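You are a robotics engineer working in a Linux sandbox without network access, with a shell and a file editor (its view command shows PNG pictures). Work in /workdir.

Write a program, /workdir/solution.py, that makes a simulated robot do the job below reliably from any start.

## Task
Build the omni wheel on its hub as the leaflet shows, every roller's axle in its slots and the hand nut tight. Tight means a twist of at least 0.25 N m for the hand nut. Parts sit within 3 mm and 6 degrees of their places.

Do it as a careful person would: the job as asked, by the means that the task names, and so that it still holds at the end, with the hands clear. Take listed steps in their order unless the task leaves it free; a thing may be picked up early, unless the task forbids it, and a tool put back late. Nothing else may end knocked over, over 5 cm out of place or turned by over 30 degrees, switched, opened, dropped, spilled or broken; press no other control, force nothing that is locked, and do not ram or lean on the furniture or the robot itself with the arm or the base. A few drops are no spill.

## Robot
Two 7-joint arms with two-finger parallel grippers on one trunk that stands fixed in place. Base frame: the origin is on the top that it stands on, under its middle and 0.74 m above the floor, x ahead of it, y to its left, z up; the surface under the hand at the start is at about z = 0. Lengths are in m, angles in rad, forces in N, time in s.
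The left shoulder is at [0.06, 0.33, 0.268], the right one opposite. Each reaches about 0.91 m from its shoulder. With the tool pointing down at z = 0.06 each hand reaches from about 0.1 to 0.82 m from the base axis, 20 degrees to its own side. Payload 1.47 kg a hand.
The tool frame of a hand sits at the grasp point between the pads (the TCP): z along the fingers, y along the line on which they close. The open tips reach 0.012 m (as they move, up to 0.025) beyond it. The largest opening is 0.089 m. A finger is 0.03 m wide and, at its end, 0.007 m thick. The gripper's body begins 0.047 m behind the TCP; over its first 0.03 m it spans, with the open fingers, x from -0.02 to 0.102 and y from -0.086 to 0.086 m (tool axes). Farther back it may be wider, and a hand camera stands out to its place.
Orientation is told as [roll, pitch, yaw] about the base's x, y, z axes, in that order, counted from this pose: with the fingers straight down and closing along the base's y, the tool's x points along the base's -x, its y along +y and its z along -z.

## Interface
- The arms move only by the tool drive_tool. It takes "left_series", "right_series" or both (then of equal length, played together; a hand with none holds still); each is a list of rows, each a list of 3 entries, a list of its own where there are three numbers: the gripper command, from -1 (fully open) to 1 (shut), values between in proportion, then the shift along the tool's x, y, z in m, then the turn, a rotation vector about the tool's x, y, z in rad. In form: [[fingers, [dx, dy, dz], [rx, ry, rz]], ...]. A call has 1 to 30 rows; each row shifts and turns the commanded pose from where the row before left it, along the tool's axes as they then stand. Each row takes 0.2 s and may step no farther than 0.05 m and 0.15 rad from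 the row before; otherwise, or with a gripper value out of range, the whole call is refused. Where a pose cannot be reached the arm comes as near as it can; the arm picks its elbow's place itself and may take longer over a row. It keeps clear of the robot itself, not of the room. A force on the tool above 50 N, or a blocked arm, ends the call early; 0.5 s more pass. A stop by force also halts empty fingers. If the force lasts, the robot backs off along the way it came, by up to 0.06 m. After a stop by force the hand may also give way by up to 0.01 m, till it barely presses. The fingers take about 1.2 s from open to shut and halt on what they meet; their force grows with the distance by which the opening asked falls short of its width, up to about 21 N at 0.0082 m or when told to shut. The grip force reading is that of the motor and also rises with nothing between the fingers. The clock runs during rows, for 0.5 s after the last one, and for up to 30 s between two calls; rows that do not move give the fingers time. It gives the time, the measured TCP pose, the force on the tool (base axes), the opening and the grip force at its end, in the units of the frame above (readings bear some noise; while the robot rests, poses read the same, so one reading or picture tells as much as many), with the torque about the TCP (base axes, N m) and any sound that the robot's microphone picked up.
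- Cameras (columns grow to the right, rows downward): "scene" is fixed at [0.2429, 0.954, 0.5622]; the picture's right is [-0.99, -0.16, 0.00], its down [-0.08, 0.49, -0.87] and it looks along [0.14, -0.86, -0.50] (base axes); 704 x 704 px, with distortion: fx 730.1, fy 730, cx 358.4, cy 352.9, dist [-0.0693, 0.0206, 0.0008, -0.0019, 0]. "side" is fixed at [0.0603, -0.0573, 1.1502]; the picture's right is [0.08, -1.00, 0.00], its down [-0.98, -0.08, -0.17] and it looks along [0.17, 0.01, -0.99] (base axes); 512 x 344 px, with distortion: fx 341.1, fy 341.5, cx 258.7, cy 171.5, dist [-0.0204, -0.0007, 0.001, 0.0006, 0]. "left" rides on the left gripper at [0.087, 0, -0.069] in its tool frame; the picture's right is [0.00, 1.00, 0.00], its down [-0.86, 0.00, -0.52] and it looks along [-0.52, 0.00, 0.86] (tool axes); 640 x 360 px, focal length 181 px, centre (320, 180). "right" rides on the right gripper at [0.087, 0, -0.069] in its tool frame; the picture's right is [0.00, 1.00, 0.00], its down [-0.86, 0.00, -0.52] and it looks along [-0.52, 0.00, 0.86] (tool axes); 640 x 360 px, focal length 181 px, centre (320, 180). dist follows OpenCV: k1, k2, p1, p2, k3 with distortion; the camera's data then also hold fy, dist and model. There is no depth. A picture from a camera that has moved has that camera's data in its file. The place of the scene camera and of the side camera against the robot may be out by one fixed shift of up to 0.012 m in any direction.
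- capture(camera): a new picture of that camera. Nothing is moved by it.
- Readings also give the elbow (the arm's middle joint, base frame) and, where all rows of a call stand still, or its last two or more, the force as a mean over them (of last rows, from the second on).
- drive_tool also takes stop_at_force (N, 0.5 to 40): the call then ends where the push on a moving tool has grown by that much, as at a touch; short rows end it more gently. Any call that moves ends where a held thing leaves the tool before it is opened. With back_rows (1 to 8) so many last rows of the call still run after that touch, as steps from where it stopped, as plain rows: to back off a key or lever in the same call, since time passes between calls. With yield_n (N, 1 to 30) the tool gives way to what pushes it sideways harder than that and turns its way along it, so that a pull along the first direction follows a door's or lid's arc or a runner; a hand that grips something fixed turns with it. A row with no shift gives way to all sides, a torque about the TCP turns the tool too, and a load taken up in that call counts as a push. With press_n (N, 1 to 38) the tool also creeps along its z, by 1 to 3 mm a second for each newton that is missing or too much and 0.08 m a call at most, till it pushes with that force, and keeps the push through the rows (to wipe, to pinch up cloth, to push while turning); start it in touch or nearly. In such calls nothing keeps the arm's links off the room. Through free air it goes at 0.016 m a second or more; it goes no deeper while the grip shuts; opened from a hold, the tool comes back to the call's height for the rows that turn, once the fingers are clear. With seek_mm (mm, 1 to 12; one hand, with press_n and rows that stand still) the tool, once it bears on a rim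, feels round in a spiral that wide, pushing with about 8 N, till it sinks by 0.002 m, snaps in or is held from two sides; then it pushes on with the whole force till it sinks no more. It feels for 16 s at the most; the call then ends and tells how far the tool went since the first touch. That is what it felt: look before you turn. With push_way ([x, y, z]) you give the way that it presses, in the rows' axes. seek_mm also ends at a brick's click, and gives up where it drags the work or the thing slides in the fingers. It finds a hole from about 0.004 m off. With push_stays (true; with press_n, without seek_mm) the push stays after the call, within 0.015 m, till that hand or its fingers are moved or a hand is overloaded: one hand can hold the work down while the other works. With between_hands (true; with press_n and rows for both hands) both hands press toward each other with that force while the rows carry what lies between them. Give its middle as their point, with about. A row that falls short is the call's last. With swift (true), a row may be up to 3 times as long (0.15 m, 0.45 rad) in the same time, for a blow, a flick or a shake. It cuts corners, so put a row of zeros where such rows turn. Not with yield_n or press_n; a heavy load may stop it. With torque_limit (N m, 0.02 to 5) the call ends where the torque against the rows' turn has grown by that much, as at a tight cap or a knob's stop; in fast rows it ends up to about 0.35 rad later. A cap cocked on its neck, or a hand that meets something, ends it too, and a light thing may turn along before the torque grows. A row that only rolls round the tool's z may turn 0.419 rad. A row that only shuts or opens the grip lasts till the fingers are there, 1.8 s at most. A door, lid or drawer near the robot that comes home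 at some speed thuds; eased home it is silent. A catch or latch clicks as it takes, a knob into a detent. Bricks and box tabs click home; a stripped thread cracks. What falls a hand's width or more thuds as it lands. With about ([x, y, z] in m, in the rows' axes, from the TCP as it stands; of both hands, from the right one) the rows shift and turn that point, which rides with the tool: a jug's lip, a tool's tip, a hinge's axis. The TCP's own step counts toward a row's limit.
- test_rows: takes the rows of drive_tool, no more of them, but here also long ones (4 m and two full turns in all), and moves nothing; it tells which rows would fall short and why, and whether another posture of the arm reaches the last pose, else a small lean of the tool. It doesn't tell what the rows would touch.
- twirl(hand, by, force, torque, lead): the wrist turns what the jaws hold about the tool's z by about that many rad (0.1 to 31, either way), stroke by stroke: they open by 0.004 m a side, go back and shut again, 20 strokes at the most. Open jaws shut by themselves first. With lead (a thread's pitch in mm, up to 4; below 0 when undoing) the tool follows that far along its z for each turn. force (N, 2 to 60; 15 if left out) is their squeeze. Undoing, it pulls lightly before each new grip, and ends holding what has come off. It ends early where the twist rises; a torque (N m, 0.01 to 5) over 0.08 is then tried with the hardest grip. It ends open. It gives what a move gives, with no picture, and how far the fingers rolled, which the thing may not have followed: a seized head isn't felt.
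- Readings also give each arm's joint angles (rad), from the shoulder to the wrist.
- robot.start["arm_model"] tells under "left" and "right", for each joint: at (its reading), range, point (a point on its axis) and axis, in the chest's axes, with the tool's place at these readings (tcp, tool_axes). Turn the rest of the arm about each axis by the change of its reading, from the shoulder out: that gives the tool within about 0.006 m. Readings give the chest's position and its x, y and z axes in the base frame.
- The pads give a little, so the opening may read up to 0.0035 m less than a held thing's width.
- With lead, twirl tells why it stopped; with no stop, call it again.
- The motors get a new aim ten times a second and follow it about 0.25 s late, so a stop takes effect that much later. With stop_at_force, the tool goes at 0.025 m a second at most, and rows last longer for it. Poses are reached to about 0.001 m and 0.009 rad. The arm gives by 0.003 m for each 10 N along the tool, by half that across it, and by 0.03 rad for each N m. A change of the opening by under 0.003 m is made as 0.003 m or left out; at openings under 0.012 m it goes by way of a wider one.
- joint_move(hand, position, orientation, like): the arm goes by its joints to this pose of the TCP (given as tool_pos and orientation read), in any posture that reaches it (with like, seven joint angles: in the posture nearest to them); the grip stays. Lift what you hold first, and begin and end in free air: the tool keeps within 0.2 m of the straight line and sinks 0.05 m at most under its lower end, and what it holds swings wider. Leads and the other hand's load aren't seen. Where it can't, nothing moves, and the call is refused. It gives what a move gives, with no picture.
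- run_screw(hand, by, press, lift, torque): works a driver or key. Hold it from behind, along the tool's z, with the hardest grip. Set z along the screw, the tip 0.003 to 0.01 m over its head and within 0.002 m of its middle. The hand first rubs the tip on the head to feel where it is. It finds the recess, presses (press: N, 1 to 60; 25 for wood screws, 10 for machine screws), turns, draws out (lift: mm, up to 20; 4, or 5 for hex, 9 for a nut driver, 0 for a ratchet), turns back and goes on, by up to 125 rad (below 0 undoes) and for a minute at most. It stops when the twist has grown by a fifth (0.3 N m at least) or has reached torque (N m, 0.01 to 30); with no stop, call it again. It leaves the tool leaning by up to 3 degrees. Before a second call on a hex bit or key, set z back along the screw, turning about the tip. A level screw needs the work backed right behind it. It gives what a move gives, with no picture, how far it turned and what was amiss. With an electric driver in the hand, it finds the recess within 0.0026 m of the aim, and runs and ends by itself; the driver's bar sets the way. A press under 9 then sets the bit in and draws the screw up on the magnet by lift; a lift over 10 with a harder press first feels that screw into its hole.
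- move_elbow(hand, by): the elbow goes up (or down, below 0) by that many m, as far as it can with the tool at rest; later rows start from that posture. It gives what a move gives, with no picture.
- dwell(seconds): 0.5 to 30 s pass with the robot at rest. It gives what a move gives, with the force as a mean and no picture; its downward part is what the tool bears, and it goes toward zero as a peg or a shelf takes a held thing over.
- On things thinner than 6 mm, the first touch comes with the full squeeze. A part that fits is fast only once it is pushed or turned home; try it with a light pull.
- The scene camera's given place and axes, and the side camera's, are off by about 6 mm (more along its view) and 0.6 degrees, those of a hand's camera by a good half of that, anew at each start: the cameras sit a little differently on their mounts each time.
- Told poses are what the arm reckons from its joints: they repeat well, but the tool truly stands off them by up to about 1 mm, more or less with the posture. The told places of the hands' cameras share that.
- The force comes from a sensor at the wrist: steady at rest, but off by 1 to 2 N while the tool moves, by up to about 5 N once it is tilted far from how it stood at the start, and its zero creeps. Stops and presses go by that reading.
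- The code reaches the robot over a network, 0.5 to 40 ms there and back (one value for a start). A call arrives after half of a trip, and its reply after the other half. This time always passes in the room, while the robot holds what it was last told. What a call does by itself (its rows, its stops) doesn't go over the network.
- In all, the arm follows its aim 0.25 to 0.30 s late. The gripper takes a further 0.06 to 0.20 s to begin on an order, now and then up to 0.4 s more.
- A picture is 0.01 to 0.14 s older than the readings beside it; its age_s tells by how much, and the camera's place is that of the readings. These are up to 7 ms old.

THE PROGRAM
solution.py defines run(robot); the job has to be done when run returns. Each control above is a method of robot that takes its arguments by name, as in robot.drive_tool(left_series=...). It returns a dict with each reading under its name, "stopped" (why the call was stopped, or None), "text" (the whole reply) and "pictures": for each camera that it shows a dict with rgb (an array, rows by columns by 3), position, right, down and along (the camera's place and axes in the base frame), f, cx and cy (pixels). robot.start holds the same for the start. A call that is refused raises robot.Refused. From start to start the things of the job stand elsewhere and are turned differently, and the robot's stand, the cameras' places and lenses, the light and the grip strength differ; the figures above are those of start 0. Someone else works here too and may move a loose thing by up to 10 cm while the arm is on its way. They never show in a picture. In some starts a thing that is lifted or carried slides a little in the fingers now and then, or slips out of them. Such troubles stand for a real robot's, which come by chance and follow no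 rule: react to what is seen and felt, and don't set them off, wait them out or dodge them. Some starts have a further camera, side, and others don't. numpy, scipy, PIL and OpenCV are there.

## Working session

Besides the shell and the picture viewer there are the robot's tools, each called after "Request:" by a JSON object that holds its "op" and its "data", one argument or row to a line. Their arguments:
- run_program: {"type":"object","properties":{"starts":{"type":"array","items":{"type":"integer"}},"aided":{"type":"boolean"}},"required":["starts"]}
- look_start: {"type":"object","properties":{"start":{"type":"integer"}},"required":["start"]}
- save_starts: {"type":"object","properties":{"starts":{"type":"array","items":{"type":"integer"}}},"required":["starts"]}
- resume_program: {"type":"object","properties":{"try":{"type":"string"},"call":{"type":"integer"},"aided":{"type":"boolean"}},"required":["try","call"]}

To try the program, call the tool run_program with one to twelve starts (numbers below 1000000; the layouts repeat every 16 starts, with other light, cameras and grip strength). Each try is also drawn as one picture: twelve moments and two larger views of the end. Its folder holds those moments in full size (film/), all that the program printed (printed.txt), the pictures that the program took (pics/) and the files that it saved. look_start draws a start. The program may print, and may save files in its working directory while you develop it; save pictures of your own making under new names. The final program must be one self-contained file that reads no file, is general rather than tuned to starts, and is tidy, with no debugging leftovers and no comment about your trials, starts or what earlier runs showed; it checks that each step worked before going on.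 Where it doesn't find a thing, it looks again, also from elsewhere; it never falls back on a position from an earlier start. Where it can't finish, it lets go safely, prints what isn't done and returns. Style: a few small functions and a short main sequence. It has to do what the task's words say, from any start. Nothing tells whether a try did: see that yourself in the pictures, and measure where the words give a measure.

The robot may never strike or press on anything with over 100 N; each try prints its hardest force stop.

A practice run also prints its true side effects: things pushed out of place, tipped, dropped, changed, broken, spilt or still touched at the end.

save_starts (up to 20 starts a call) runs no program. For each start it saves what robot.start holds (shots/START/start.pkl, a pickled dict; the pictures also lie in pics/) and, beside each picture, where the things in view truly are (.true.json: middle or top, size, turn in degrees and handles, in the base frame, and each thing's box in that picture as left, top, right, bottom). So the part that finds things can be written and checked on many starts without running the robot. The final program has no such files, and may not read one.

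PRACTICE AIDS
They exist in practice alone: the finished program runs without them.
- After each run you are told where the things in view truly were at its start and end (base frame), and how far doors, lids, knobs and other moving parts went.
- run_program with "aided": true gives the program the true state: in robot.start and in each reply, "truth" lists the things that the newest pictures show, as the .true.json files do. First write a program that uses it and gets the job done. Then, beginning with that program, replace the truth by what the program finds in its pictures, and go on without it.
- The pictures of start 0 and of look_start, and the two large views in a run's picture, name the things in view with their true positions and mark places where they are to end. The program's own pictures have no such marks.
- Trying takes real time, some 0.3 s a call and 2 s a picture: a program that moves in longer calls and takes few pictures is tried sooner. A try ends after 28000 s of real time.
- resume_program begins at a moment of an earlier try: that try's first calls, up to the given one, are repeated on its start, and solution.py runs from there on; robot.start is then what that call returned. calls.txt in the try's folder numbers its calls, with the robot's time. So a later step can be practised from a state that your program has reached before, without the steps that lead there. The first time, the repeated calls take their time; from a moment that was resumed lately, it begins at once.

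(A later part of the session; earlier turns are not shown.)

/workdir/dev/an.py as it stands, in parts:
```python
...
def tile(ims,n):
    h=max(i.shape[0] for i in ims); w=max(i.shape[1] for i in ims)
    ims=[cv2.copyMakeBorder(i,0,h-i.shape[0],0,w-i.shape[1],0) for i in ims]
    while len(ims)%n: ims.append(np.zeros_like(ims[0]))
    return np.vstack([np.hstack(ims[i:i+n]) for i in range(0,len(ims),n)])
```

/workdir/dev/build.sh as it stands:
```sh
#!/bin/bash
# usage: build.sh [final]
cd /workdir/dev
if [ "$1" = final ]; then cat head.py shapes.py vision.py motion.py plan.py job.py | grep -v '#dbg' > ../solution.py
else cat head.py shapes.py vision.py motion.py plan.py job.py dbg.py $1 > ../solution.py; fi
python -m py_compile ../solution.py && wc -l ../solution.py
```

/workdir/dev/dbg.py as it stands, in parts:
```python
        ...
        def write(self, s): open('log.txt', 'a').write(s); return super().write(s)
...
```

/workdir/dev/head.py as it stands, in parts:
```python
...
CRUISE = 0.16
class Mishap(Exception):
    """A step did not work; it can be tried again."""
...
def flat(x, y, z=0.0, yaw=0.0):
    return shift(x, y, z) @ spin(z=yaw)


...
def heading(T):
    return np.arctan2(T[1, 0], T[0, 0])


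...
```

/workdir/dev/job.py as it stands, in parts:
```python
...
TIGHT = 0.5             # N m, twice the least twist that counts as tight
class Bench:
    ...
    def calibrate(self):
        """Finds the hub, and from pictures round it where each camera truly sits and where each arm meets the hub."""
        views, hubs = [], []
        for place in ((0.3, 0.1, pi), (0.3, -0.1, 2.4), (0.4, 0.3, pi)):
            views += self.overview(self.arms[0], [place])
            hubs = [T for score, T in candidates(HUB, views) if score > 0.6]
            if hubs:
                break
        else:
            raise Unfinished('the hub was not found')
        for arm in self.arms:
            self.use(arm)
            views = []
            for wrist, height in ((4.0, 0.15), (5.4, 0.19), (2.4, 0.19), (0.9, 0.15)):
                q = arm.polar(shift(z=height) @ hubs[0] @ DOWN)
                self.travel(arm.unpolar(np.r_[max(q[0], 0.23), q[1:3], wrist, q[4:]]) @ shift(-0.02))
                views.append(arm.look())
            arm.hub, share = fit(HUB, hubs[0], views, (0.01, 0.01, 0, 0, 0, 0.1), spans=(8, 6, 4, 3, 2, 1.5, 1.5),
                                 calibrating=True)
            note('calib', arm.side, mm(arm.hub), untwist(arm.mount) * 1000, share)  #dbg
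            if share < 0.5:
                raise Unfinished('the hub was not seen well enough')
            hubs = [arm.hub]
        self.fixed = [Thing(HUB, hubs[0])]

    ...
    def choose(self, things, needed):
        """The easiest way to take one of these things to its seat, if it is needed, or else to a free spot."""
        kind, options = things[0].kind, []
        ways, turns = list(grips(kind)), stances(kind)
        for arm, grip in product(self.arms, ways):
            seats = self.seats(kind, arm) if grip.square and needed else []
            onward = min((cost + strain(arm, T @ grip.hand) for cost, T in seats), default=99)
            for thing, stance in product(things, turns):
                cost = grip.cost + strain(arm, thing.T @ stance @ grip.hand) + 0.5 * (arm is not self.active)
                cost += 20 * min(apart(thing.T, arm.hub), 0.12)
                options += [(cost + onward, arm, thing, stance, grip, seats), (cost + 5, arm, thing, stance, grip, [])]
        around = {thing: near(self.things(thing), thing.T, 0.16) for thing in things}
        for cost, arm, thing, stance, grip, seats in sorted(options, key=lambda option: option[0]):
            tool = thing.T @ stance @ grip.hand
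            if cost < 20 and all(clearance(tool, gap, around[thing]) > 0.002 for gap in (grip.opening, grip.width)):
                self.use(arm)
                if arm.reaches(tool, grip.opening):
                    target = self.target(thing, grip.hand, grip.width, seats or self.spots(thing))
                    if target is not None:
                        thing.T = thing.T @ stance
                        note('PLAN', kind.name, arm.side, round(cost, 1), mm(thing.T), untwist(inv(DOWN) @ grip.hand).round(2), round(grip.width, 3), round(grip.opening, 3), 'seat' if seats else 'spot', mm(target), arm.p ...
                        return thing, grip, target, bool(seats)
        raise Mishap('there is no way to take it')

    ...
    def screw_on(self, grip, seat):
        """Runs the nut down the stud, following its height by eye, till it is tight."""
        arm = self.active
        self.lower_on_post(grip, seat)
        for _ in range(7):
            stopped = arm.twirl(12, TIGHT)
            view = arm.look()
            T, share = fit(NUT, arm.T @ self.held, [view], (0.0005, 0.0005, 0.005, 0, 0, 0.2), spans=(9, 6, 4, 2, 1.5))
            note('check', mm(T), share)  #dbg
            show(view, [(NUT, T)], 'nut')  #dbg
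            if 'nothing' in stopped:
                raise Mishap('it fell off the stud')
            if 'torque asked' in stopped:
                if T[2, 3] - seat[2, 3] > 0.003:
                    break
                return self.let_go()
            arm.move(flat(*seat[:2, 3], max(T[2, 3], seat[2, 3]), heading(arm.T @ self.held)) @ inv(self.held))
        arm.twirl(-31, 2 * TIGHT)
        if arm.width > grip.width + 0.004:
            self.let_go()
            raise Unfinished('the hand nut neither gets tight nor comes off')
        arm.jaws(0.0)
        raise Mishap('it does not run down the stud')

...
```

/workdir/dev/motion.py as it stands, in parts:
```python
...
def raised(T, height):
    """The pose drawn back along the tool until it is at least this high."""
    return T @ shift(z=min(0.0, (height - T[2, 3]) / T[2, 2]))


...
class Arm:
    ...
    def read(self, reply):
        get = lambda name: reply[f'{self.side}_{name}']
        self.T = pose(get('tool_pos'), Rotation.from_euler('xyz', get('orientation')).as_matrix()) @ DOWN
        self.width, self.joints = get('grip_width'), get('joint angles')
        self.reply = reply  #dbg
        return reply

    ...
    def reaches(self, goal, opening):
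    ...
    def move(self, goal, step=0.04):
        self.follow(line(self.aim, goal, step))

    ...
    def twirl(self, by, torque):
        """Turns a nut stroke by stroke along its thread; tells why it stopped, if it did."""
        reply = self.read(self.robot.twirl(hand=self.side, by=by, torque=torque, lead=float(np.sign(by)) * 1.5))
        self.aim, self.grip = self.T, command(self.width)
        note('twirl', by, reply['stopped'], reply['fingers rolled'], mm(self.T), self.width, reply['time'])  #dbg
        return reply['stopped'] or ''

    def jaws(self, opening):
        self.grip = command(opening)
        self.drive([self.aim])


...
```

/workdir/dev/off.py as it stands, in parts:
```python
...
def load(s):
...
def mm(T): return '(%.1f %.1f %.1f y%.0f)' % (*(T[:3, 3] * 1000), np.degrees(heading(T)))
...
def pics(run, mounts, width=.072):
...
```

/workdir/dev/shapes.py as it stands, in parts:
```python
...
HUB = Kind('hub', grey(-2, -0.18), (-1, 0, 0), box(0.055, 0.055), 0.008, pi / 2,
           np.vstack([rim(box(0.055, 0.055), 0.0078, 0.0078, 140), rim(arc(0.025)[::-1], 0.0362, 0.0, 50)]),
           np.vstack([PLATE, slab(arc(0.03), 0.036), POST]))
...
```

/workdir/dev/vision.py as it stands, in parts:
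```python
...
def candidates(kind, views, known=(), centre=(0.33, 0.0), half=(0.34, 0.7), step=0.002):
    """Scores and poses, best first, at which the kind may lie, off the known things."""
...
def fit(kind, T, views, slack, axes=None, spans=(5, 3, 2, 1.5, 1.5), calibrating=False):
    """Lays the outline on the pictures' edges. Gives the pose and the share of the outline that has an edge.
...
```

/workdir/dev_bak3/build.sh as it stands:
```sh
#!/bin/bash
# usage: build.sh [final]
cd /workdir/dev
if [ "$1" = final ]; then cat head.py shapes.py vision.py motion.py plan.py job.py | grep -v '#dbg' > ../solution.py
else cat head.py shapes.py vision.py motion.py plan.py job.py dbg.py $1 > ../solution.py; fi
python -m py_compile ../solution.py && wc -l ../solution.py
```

```bash
cd /workdir; cat > /tmp/t.py <<'E'
exec(open('/workdir/dev/off.py').read())
ims=[]
for run in ('023_start4','023_start6'):
    V=pics(run,dict(left=[0]*6,right=[0]*6),.0888)
    vs=[V[k] for k in sorted(V) if k>0]
    for n in (1,2,3):
        print(run,n,[(round(float(s),2),mm(T)) for s,T in candidates(HUB,vs[:n])[:3]])
    ims+= [v.raw[...,::-1] for v in vs]
cv2.imwrite('/workdir/v/a.png',tile(ims,3))
E
python /tmp/t.py
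```

```text
023_start4 1 [(0.46, '(250.0 48.0 0.0 y0)'), (0.39, '(354.0 -256.0 0.0 y0)'), (0.35, '(356.0 -276.0 0.0 y60)')]
023_start4 2 [(0.56, '(250.0 42.0 0.0 y0)'), (0.34, '(354.0 -258.0 0.0 y0)'), (0.32, '(354.0 -78.0 0.0 y0)')]
023_start4 3 [(0.57, '(250.0 44.0 0.0 y0)'), (0.34, '(354.0 -258.0 0.0 y0)'), (0.33, '(354.0 -76.0 0.0 y0)')]
023_start6 1 [(0.36, '(242.0 96.0 0.0 y0)'), (0.33, '(282.0 -148.0 0.0 y0)'), (0.31, '(228.0 96.0 0.0 y0)')]
023_start6 2 [(0.46, '(242.0 96.0 0.0 y0)'), (0.31, '(144.0 -8.0 0.0 y68)')]
023_start6 3 [(0.5, '(242.0 96.0 0.0 y0)'), (0.31, '(144.0 -8.0 0.0 y68)')]
```

View /workdir/v/a.png

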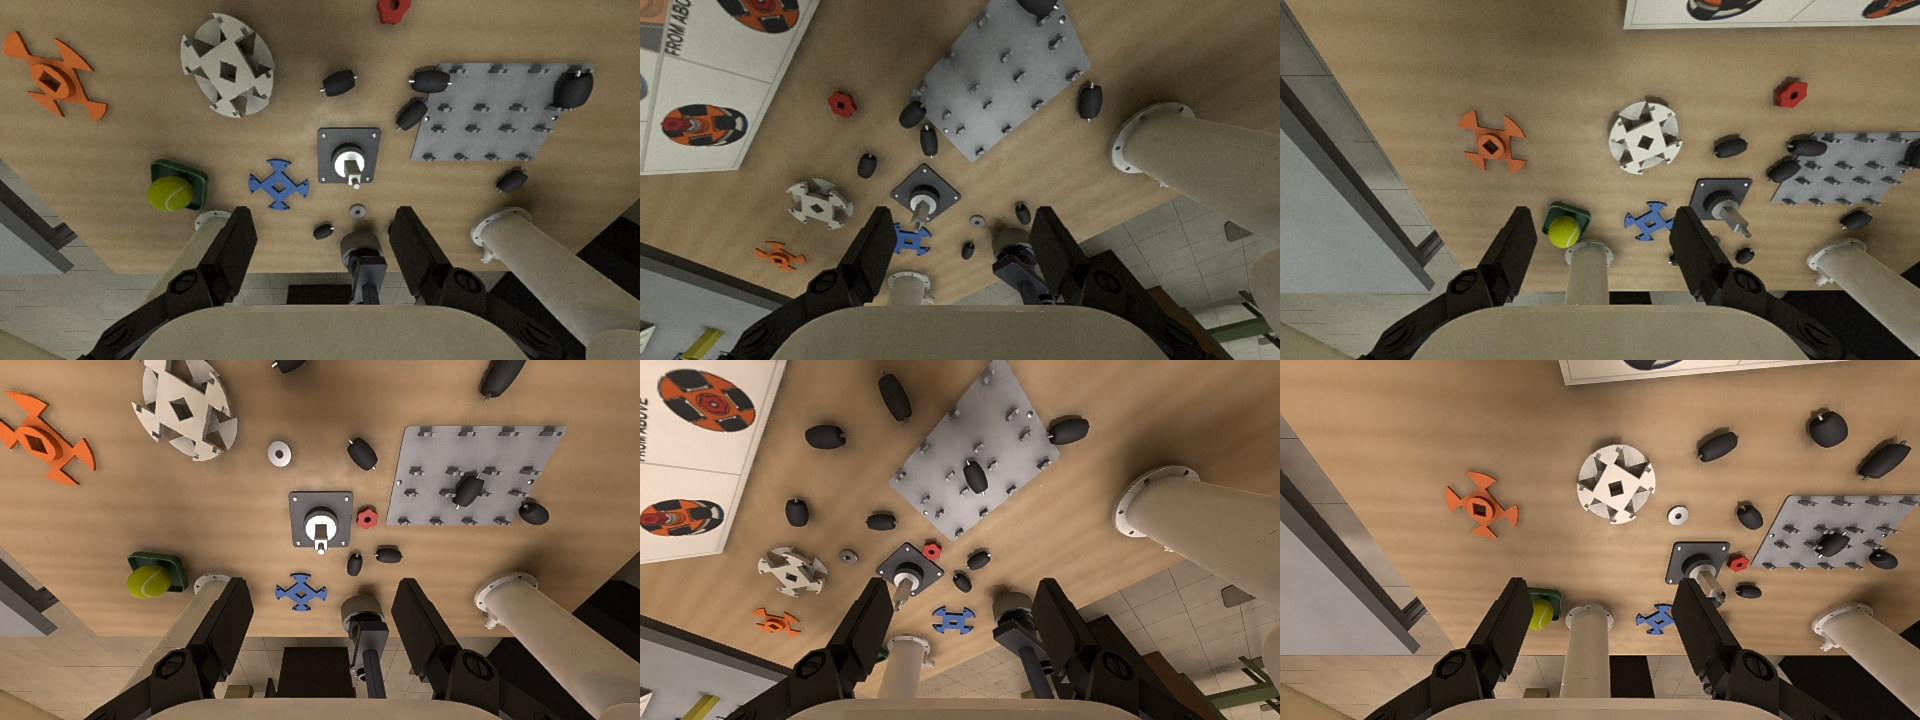

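```bash
cd /workdir; cat > /tmp/t.py <<'E'
exec(open('/workdir/dev/off.py').read())
def rate(vs):
    out=[]
    for s,T in candidates(HUB,vs)[:4]:
        T2,sh=fit(HUB,T,vs,(.01,.01,.004,0,0,.1),spans=(6,4,2,1.5,1.5))
        out.append((round(float(s),2),round(float(sh),2),mm(T2)))
    return out
for s in range(8):
    run=f'023_start{s}'
    V=pics(run,dict(left=[0]*6,right=[0]*6),.0888)
    vs=[V[k] for k in sorted(V) if k>0]
    print(run,rate(vs[:1]))
for s in range(16,32):
    arms,V,tr=load(s)
    vs=[v for v in V if v.tag=='survey' and v.arm.side=='left']
    print(s,[t['centre'][:2] for t in tr if 'hub' in t['name']],mm(vs[0].tool),rate(vs[:1])[:3])
E
python /tmp/t.py
```

```text
023_start0 [(0.66, 0.82, '(299.6 -2.3 0.9 y0)'), (0.46, 0.31, '(331.7 -5.5 -5.6 y1)'), (0.41, 0.22, '(124.3 675.5 -3.0 y29)'), (0.4, 0.22, '(109.3 645.2 0.7 y1)')]
023_start1 [(0.89, 0.82, '(296.1 -147.9 -0.4 y0)'), (0.4, 0.3, '(80.3 570.1 3.4 y0)'), (0.38, 0.2, '(100.6 594.8 5.1 y35)'), (0.37, 0.06, '(351.7 510.1 -2.4 y44)')]
023_start2 [(0.59, 0.9, '(295.1 50.5 0.8 y-0)'), (0.46, 0.12, '(334.9 31.2 6.0 y62)'), (0.32, 0.12, '(208.4 -69.9 -0.4 y16)'), (0.3, 0.13, '(380.6 -267.1 2.3 y74)')]
023_start3 [(0.83, 0.85, '(295.9 251.5 1.0 y-0)'), (0.64, 0.07, '(389.3 78.5 -7.7 y1)'), (0.45, 0.12, '(386.7 31.7 -3.9 y0)'), (0.45, 0.21, '(295.7 192.8 0.9 y-0)')]
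023_start4 [(0.46, 0.86, '(249.0 47.8 -4.9 y0)'), (0.39, 0.16, '(354.3 -263.9 -4.3 y3)'), (0.35, 0.09, '(355.7 -280.6 -0.9 y63)'), (0.35, 0.09, '(376.3 -262.6 -2.7 y0)')]
023_start5 [(0.47, 0.9, '(294.0 53.6 -2.7 y0)'), (0.42, 0.13, '(339.3 43.3 3.2 y61)'), (0.4, 0.25, '(354.2 53.3 -4.0 y90)'), (0.3, 0.12, '(400.1 -172.0 -1.6 y-0)')]
023_start6 [(0.36, 0.87, '(245.3 98.0 4.9 y0)'), (0.33, 0.15, '(288.5 -141.1 -7.0 y2)'), (0.31, 0.87, '(245.3 98.0 4.8 y0)'), (0.3, 0.16, '(154.7 -3.1 5.6 y68)')]
023_start7 [(0.6, 0.89, '(289.1 49.9 2.4 y0)'), (0.3, 0.11, '(366.0 35.3 13.5 y69)'), (0.29, 0.22, '(149.1 -207.0 5.1 y58)')]
16 [[0.295, 0.0]] (280.2 450.1 239.4 y0) [(0.81, 0.56, '(292.8 -0.4 3.2 y-0)'), (0.51, 0.26, '(250.8 -4.5 0.8 y0)'), (0.3, 0.04, '(315.2 666.4 -2.2 y32)')]
17 [[0.295, -0.15]] (279.1 449.9 239.2 y0) [(0.5, 0.28, '(379.4 586.7 1.6 y0)'), (0.49, 0.03, '(379.7 556.7 0.1 y0)'), (0.44, 0.06, '(290.5 562.1 1.4 y3)')]
18 [[0.295, 0.05]] (279.1 449.2 239.6 y0) [(0.93, 0.6, '(293.5 51.6 0.9 y-1)'), (0.3, 0.14, '(210.1 -92.0 1.6 y15)')]
19 [[0.295, 0.25]] (279.5 450.1 240.6 y-0) [(0.84, 0.86, '(297.4 251.5 -7.0 y-0)'), (0.32, 0.21, '(312.6 200.0 11.6 y13)'), (0.3, 0.24, '(124.0 340.3 -4.3 y28)')]
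20 [[0.245, 0.05]] (279.6 449.9 239.0 y0) [(0.93, 0.59, '(244.1 47.1 -1.5 y-0)'), (0.3, 0.18, '(78.5 52.3 -2.2 y-4)')]
21 [[0.295, 0.05]] (280.5 449.8 239.5 y-0) [(0.91, 0.65, '(295.5 48.9 1.3 y0)'), (0.37, 0.19, '(345.7 54.9 3.6 y6)'), (0.28, 0.17, '(227.4 53.5 -12.6 y59)')]
22 [[0.245, 0.1]] (279.3 450.0 239.9 y0) [(0.91, 0.63, '(247.0 96.5 -5.5 y0)'), (0.37, 0.18, '(156.6 -9.7 4.1 y48)')]
23 [[0.295, 0.05]] (280.1 450.6 239.7 y-0) [(0.89, 0.61, '(298.2 46.6 -0.7 y-0)')]
24 [[0.245, 0.1]] (279.5 449.9 239.3 y0) [(0.94, 0.61, '(242.2 94.4 -5.4 y0)'), (0.31, 0.16, '(152.4 -31.9 2.2 y64)')]
25 [[0.295, 0.05]] (279.4 449.8 238.9 y0) [(0.9, 0.57, '(293.7 56.1 2.6 y0)'), (0.29, 0.14, '(241.9 70.8 4.6 y66)')]
26 [[0.295, 0.05]] (280.3 450.2 240.7 y0) [(0.9, 0.6, '(296.2 46.6 4.5 y-0)'), (0.61, 0.3, '(296.4 89.8 6.3 y0)'), (0.29, 0.11, '(239.1 66.2 1.3 y56)')]
27 [[0.295, -0.05]] (279.7 450.4 238.8 y0) [(0.61, 0.63, '(297.0 -51.2 -0.0 y-0)'), (0.52, 0.05, '(380.9 639.3 -1.9 y1)'), (0.47, 0.02, '(308.1 646.2 0.2 y7)')]
28 [[0.295, 0.15]] (279.4 449.1 239.9 y0) [(0.95, 0.71, '(293.7 151.9 -2.2 y0)'), (0.29, 0.08, '(220.2 50.9 2.5 y68)'), (0.28, 0.04, '(238.3 22.6 0.4 y7)')]
29 [[0.295, -0.05]] (280.1 450.1 238.9 y0) [(0.59, 0.63, '(295.5 -58.6 -3.9 y-0)'), (0.51, 0.1, '(263.7 -21.6 3.4 y51)'), (0.36, 0.16, '(297.8 14.1 1.5 y-0)')]
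30 [[0.295, 0.1]] (280.1 449.8 239.8 y0) [(0.93, 0.68, '(295.5 100.9 5.8 y0)')]
31 [[0.295, 0.05]] (279.8 449.6 240.3 y0) [(0.91, 0.58, '(295.7 49.0 -2.9 y-0)')]
```

```bash
cd /workdir; dev/lg 023_start1 1 22 200; echo; sed 's/  */ /g' runs/023_start2/log.txt | grep -v '^find' | cut -c1-330 | head -32
```

```text
calib left (294.5 -149.6 0.0 y0) [0.27 -0.17 -2.24 -0.92 -1.79 4.48] 0.845
swing refused (280.0 580.0 280.0 y-31) [0.33 0.85 0.28 1.75 0. -0. 0. ]
calib right (294.7 -149.4 0.0 y-0) [-3.76 -1.69 -2.28 -0.84 -1.16 -3.55] 0.8472
PLAN lower spider left 2.4 (136.2 -45.2 0.0 y56) [0. 0. -0.02 0. 0. 0. ] 0.058 0.072 seat (294.5 -149.6 36.2 y0) [0.38 -1.37 0.02 2.35 -0. 0. 0. ] [0.53 -1.12 0.06 1.12 -0. 0. 0. ] 101.1
again (136.8 -45.3 0.0 y56) [0.23 -0.6 -0. 0. -0. -11.5 ] 0.9348
again (137.0 -45.1 -0.0 y56) [0.32 0.03 -0. 0. 0. 3.72] 0.926
grasp 0.058 0.0 (137.1 -45.1 24.7 y-124) [0.12 -0.05 1.64]
lower spider: the fingers missed it
PLAN lower spider left 2.9 (86.8 -131.1 0.0 y-122) [0. 0. -0.02 0. 0. 0. ] 0.058 0.072 seat (294.5 -149.6 36.2 y0) [0.46 -1.51 0.02 5.66 -0. 0. 0. ] [0.53 -1.12 0.06 1.12 -0. 0. 0. ] 144.9
again (86.8 -131.9 0.0 y-123) [0.75 0.41 -0. 0. 0. -4.54] 0.9536
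again (86.7 -131.7 -0.0 y-123) [-0.14 -0.21 -0. -0. 0. -0.81] 0.9091
grasp 0.058 0.058 (86.9 -131.6 23.2 y57) [0.22 0.08 0.14]
in hand [0.12 0. 1.14] [-5.89 14.32 -9.45] 0.69 0.058
lowered -0.3 [-0.3 -0.29 0.3 -0. 0.99 -3.42]
PLAN roller left 1.8 (208.0 -179.2 14.5 y79) [0. 0. -0.02 0. 0. -1.57] 0.058 0.072 seat (341.6 -149.5 42.2 y90) [0.53 -1.29 0.03 4.23 0. 0. -0. ] [0.56 -1.04 0.06 4.18 -0. 0. 0. ] 203.8
again (207.8 -179.5 14.5 y79) [-0.38 0.14 -0. 0. 0. 3.17] 1.0
again (207.8 -179.3 14.5 y79) [0.26 0.06 0. -0. 0. 0.96] 0.803
grasp 0.058 0.058 (207.5 -179.4 30.2 y-11) [-0.27 -0.13 0.14]
in hand [0.28 -0. -0.24] [-22.04 0.11 -27.1 ] 0.85 0.058
spider [-0.49 -0.51 -0. 0. -0. -4.65] 0.7882
lowered 0.0385 [-0.03 -0.12 -0.04 2. 2. -0.08]
check 0.0516 1.3376 [0.2, -0.3, -0.1] 229.8

calib left (295.1 50.9 0.0 y0) [-0.8 0.49 -0.66 1.55 1.52 -7.51] 0.8131
calib right (295.1 50.2 0.0 y0) [ 2.31 -2.04 5.1 -2.28 3.38 4.52] 0.8341
test right (127.8 157.7 23.1 y-129) [ 0.49 1.43 0.02 0.54 0. 0. -0. ] every row is in reach
test right (295.1 50.2 69.3 y-180) [ 0.45 1.02 0.07 1.02 -0. 0. 0. ] every row is in reach
PLAN lower spider right 3.5 (127.8 157.7 -0.0 y51) [ 0. 0. -0.02 0. 0. 0. ] 0.058 0.072 seat (295.1 50.2 36.2 y0) [ 0.49 1.43 0.02 0.54 0. 0. -0. ] [ 0.45 1.02 0.06 1.02 -0. 0. 0. ] 81.0
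swing refused (127.8 157.7 190.0 y-129) [ 0.49 1.43 0.19 0.54 0. 0. -0. ]
stopped right hand out of reach, approached as far as the arm can (170.9 143.1 193.6 y-137) [0.0, 0.5, 0.2] 0.0719
lower spider: right hand out of reach, approached as far as the arm can
test right (127.8 157.5 23.1 y-39) [ 0.49 1.43 0.02 5.25 0. 0. -0. ] every row is in reach
PLAN lower spider right 3.5 (127.8 157.5 -0.0 y141) [ 0. 0. -0.02 0. 0. 0. ] 0.058 0.072 seat (295.1 50.2 36.2 y0) [ 0.49 1.43 0.02 5.25 0. 0. -0. ] [ 0.45 1.02 0.06 1.02 -0. 0. 0. ] 137.2
swing refused (127.8 157.5 190.0 y-39) [ 0.49 1.43 0.19 5.25 0. 0. -0. ]
stopped right hand out of reach, approached as far as the arm can (148.2 150.6 191.9 y-37) [0.2, 0.7, 0.0] 0.0719
lower spider: right hand out of reach, approached as far as the arm can
test left (130.4 155.9 25.1 y-39) [ 0.19 -1.19 0.03 3.65 0.09 0.12 -0. ] every row is in reach
test left (295.1 47.7 71.3 y-90) [ 0.37 -0.88 0.07 2.45 0.15 0. -0. ] every row is in reach
PLAN lower spider left 3.9 (127.9 157.9 -0.0 y141) [ 0. 0. -0.03 0. -0.15 0. ] 0.058 0.072 seat (295.1 50.9 36.2 y90) [ 0.19 -1.19 0.03 3.65 0.09 0.12 -0. ] [ 0.37 -0.88 0.06 2.45 0.15 0. -0. ] 220.5
again (127.7 158.5 -0.0 y141) [ 0.52 -0.27 -0. -0. -0. 0.29] 0.9144
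again (127.4 158.7 -0.0 y141) [ 0.34 0.02 -0. -0. 0. 0.65] 0.7897
grasp 0.058 0.058 (129.8 156.8 25.3 y-39) [-0.1 0.15 0.24]
in hand [-0.59 -0. 0.38] [ 4.81 -7.77 2.33] 0.57 0.058
stopped stopped in row 24 (left hand): the force on the tool changed by as much as was asked; the commanded pose now l (295.5 48.8 70.2 y-90) [-1.0, -0.7, -0.3] 0.058
lowered 9.2 [-1.72 -0.39 -9.04 -1.7 -0. 1.97]
stopped stopped in row 2 (left hand): it sank and bears again, or is held from two sides; the commanded pose is now th (294.7 47.8 61.2 y-89) [-0.2, 1.2, 1.3] 0.058
sought [ 0.6 0.41 -0.29 -4.85 -2.98 -18.8 ]
test left (351.7 -19.5 30.1 y-82) [ 0.46 -0.88 0.03 2.59 -0. 0. 0. ] every row is in reach
test left (295.0 98.0 67.8 y90) [ 0.33 -0.78 0.07 5.49 -0. 0. 0. ] every row is in reach
PLAN roller left 1.8 (351.7 -19.5 14.5 y8) [ 0. 0. -0.02 0. 0. -1.57] 0.058 0.072 seat (295.0 98.0 42.2 y-180) [ 0.46 -0.88 0.03 2.59 -0. 0. 0. ] [ 0.33 -0.78 0.06 5.49 -0. 0. 0. ] 252.1
test left (343.1 39.9 190.0 y-82) [ 0.41 -0.8 0.19 2.51 -0. 0. 0. ] every row is in reach
again (351.9 -19.3 14.5 y8) [ 0.21 0.14 0. 0. 0. -1.28] 1.0
again (351.8 -19.3 14.5 y8) [-0.13 0.06 0. 0. -0. 2.38] 0.9828
grasp 0.058 0.058 (352.0 -19.3 30.6 y-82) [ 0.19 -0.02 0.54]
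in hand [ 1.04 0. -0.14] [ 9.27 -0.14 1.38] 0.88 0.058
```

```bash
cd /workdir; for s in 0 1 2 3 5 7; do echo == $s; grep '^check 0\|^lowered\|^sought' runs/023_start$s/log.txt | sed 's/  */ /g; s/\[ /[/g' | awk '/^check/{printf "%s/%s ", $2,$3; next} {printf "\n%s", $0 " | "}' | cut -c1-130; echo; done | head -90
```

```text
== 0

lowered 45.5 [-0.03 -0.05 -45.5 -0.01 -0. -3.99] | 
sought [1.25 0.96 -0.1 6.99 -9. -0.96] | 
lowered -0.4615 [0.24 0.3 0.46 -0.57 -2. 4.57] | 0.0521/1.4082 0.044/1.3647 
lowered -0.3615 [0.26 -0.25 0.36 -0.35 -0.01 0.62] | 0.0521/1.5082 0.044/1.6647 
lowered 0.0385 [0.05 0.81 -0.04 -1. -3. -0.89] | 0.0521/1.0082 0.044/1.2647 
lowered -0.5615 [-0.36 0.46 0.56 1.5 0.61 0.73] | 0.0521/0.7082 0.044/0.7647 
lowered 4.7855 [-0.57 -0.29 -4.78 4.21 1.6 -1.87] | 
sought [-1.48 2.19 -5.18 24.23 13.55 -5.03] | 
lowered 37.7997 [-1.03 2.06 -37.8 -9.78 -1.42 5.12] | 
sought [0.16 2.18 -0.3 16.19 -9.41 -1.79] | 
lowered 0.3385 [0.29 0.16 -0.34 -1.03 -4.3 1.25] | 0.0521/1.3082 0.044/1.3647 
lowered -0.4615 [0.46 0.21 0.46 -0.76 1.76 -1.82] | 0.0521/0.8082 0.044/1.6647 
lowered -0.6615 [-0.01 0.29 0.66 0.73 2.01 2.97] | 0.0521/1.3082 0.044/1.4647 
lowered 0.0385 [-0.06 -0.49 -0.04 -0.55 -2.03 -2.91] | 0.0521/1.3082 0.044/1.3647 
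lowered 10.2007 [0.17 0.63 -10.2 0.99 2. 2.83] | 
sought [1.05 1.71 0.6 13. -4.98 4.85] | 
lowered 0.1006 [0.01 -0.25 -0.1 -1. -2. 0.11] | 
lowered 6.8975 [-0.17 -0.03 -6.9 2. 4. -0.28] | 

== 1

lowered -0.3 [-0.3 -0.29 0.3 -0. 0.99 -3.42] | 
lowered 0.0385 [-0.03 -0.12 -0.04 2. 2. -0.08] | 0.0516/1.3376 0.0439/1.3506 
lowered 0.2385 [0.23 0.07 -0.24 1.8 -3.61 -1.42] | 0.052/1.6941 0.0439/1.6506 
lowered -0.6615 [0.46 -0.45 0.66 -2. -2. 1.26] | 0.0516/0.6376 0.0439/0.4506 
lowered -0.6615 [0.08 0.43 0.66 -3. 2. -3.89] | 0.0516/0.4376 0.0439/0.4506 
lowered -0.0996 [0.28 -0.17 0.1 -1. -0. -0.04] | 
lowered -0.3615 [-0.33 -0.08 0.36 -0.49 -1.65 0.7 ] | 0.0516/0.9376 0.0439/0.8506 
lowered 0.8385 [0.3 -0.81 -0.84 0.7 -1.02 -5.8 ] | 0.0516/1.1376 0.0439/1.2506 
lowered -0.2615 [0.02 -0.17 0.26 1.08 -0.35 0.08] | 0.052/0.8941 0.0439/1.3506 
lowered -0.1615 [0.15 0.1 0.16 -2. 0. 3.18] | 0.0516/1.2376 0.0439/1.3506 
lowered 11.1 [-0.65 -0.43 -11.1 1. -1. 1.08] | 
sought [-0.51 -0.5 -0.1 -2. 4. 1.07] | 
lowered -0.4998 [0.04 -0.26 0.5 1. -4. 1.37] | 
lowered 7.0017 [-1.13 -0.49 -7. 4.01 -0.01 4.38] | 

== 2

lowered 9.2 [-1.72 -0.39 -9.04 -1.7 -0. 1.97] | 
sought [0.6 0.41 -0.29 -4.85 -2.98 -18.8 ] | 
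lowered -0.0615 [0.1 -0.2 0.06 -2. 3. -0.17] | 0.0516/0.9376 0.0441/0.7788 
lowered 0.7385 [-0.04 -0.44 -0.74 -0.01 -2.01 6.11] | 0.0516/2.1376 0.0441/2.0788 
lowered -0.9615 [0.21 0.24 0.96 0. -1. 1.65] | 0.0516/0.1376 0.0441/0.2788 
lowered 0.3385 [-0.39 -0.07 -0.34 -0.82 1.36 1.21] | 0.0516/1.5376 0.0441/1.7788 
lowered 0.1 [0.19 -0.56 -0.1 -2. 2. -1.17] | 
lowered -0.6615 [0.09 -0.18 0.66 3. -4. -0.24] | 0.0516/0.6376 0.0441/1.5788 
lowered -0.1615 [0.07 0.08 0.16 -2.22 1.99 4.58] | 0.0516/1.2376 0.0441/1.3788 
lowered -0.2615 [0.29 0.09 0.26 -2.57 1. -2.01] | 0.0516/1.6376 0.0441/1.8788 
lowered -0.3615 [0.02 -0.04 0.36 -0. 0. 0.15] | 0.0516/0.7376 0.0441/0.8788 
lowered -0.2999 [-0.34 -0.22 0.3 1. -1. -1.35] | 
lowered 14.801 [-0.36 0.17 -14.8 -2. -2. 0.44] | 
sought [-4.73 2.83 -0.21 6.97 23.01 2.31] | 
lowered 6.7011 [-0.1 -0.11 -6.7 -0.01 1.01 -2.26] | 

== 3

lowered -0.1005 [0.36 -0.48 0.1 2. 2. -1.56] | 
lowered -0.5615 [-0.5 0.92 0.57 -1. -0.01 2.37] | 0.0521/1.0082 0.0445/1.2353 
lowered -0.6615 [0.22 0.38 0.66 0.01 0. -4.78] | 0.0521/0.9082 0.0441/0.9788 
lowered 0.1385 [0.04 -0.22 -0.14 -2. -0. -0.42] | 0.0521/1.1082 0.0441/1.0788 
lowered -0.3615 [-0.11 0.66 0.36 -2. -5. 0.53] | 0.0521/1.0082 0.0441/1.0788 
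lowered 16.1 [-0.09 -0.44 -16.1 -0. -2. 2.16] | 
sought [-0.76 -0.51 -0. -3.01 5. 2.17] | 
lowered -0.4615 [-0.69 -0.51 0.46 -1.2 1.98 -4.56] | 0.0521/0.6082 0.0441/0.6788 
lowered 0.6385 [0. 0.05 -0.64 1.48 -0.45 -3.48] | 0.0517/1.4518 0.0441/1.4788 
lowered 0.0385 [0.07 -0.41 -0.04 -3.81 -0.79 0.15] | 0.0521/1.3082 0.0441/1.4788 
lowered 0.5385 [0.11 -1.03 -0.53 0.2 0.59 -3.58] | 0.0521/1.8082 0.0441/1.5788 
lowered 10.4 [-0.13 -0.23 -10.4 -2. 4. -0.44] | 
sought [1.37 -0.93 0.2 0. -0. 1.56] | 
lowered 0.7 [0.1 -0.34 -0.7 2. 2. -0.19] | 
lowered 6.8005 [-0.86 -0.57 -6.8 2.01 2.99 -2.15] | 

== 5

lowered -0.2 [-0.2 0.27 0.2 -2. 2. 2.74] | 
lowered -0.6615 [-0.65 -0.11 0.66 -0. -1. -2.57] | 0.0516/0.7376 0.0439/0.5506 
lowered -0.5615 [0.04 0.01 0.56 3. 1. -0.77] | 0.0516/0.7376 0.0439/0.9506 
lowered -0.6615 [0.38 -0.33 0.66 2. -0. -0.18] | 0.0521/0.6082 0.0439/0.6506 
lowered -0.5615 [-0.15 0.55 0.56 -3. 0. -2.19] | 0.0516/0.5376 0.0439/0.3506 
lowered -0.0002 [-0.62 -0.16 0. -1.01 0.01 -3.47] | 
lowered 0.0385 [0.45 -0.17 -0.04 -0.97 3. -1.52] | 0.0516/1.3376 0.0439/2.1506 
lowered 0.3385 [-0.35 0.41 -0.34 -0.83 0.51 0.17] | 0.0516/1.1376 0.0439/2.2506 
lowered 0.0385 [-0.67 -0.22 -0.04 4.07 -3. 3.28] | 0.0516/1.1376 0.0439/1.3506 
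lowered 0.0385 [0.29 0.58 -0.04 1.64 -2. 2.31] | 0.0516/1.1376 0.0439/1.4506 
lowered 0.1005 [-0.58 -0.15 -0.1 -1. 0. -0.64] | 
lowered -0.2 [0.07 -0.23 0.2 -0.01 -3. 1.43] | 
lowered 6.8001 [0.22 0.06 -6.8 4.01 -2. 2.15] | 
```

```bash
cd /workdir; python - <<'E'
import re
p='dev/job.py'; s=open(p).read()
s=s.replace("""            hubs = [T for score, T in candidates(HUB, views) if score > 0.6]
            if hubs:
                break
""","""            fits = [fit(HUB, T, views, (0.01, 0.01, 0.004, 0, 0, 0.1)) for _, T in candidates(HUB, views)[:4]]
            hubs = [flat(*T[:2, 3], 0.0, heading(T)) for T, share in fits if share > 0.5]
            if hubs:
                break
""")
s=s.replace("""        for _ in range(7):
            stopped = arm.twirl(12, TIGHT)
""","""        for by in (4, 12, 12, 12, 12, 12, 12):
            stopped = arm.twirl(by, TIGHT)
            if arm.width < grip.width:
                arm.jaws(grip.opening)
""")
s=s.replace("""            if 'nothing' in stopped:
                raise Mishap('it fell off the stud')
""","""            if 'nothing' in stopped and share < 0.4:
                raise Mishap('it fell off the stud')
""")
s=s.replace("""            arm.move(flat(*seat[:2, 3], max(T[2, 3], seat[2, 3]), heading(arm.T @ self.held)) @ inv(self.held))
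""","""            self.held = inv(grip.hand)
            arm.move(flat(*seat[:2, 3], max(T[2, 3], seat[2, 3]), heading(arm.T @ self.held)) @ grip.hand)
""")
s=s.replace("""                if arm.reaches(tool, grip.opening):
""","""                if arm.reaches(tool, grip.opening) and arm.reaches(raised(tool, CRUISE + 0.03), grip.opening):
""")
open(p,'w').write(s)
E
dev/build.sh
```

```text
1069 ../solution.py
```

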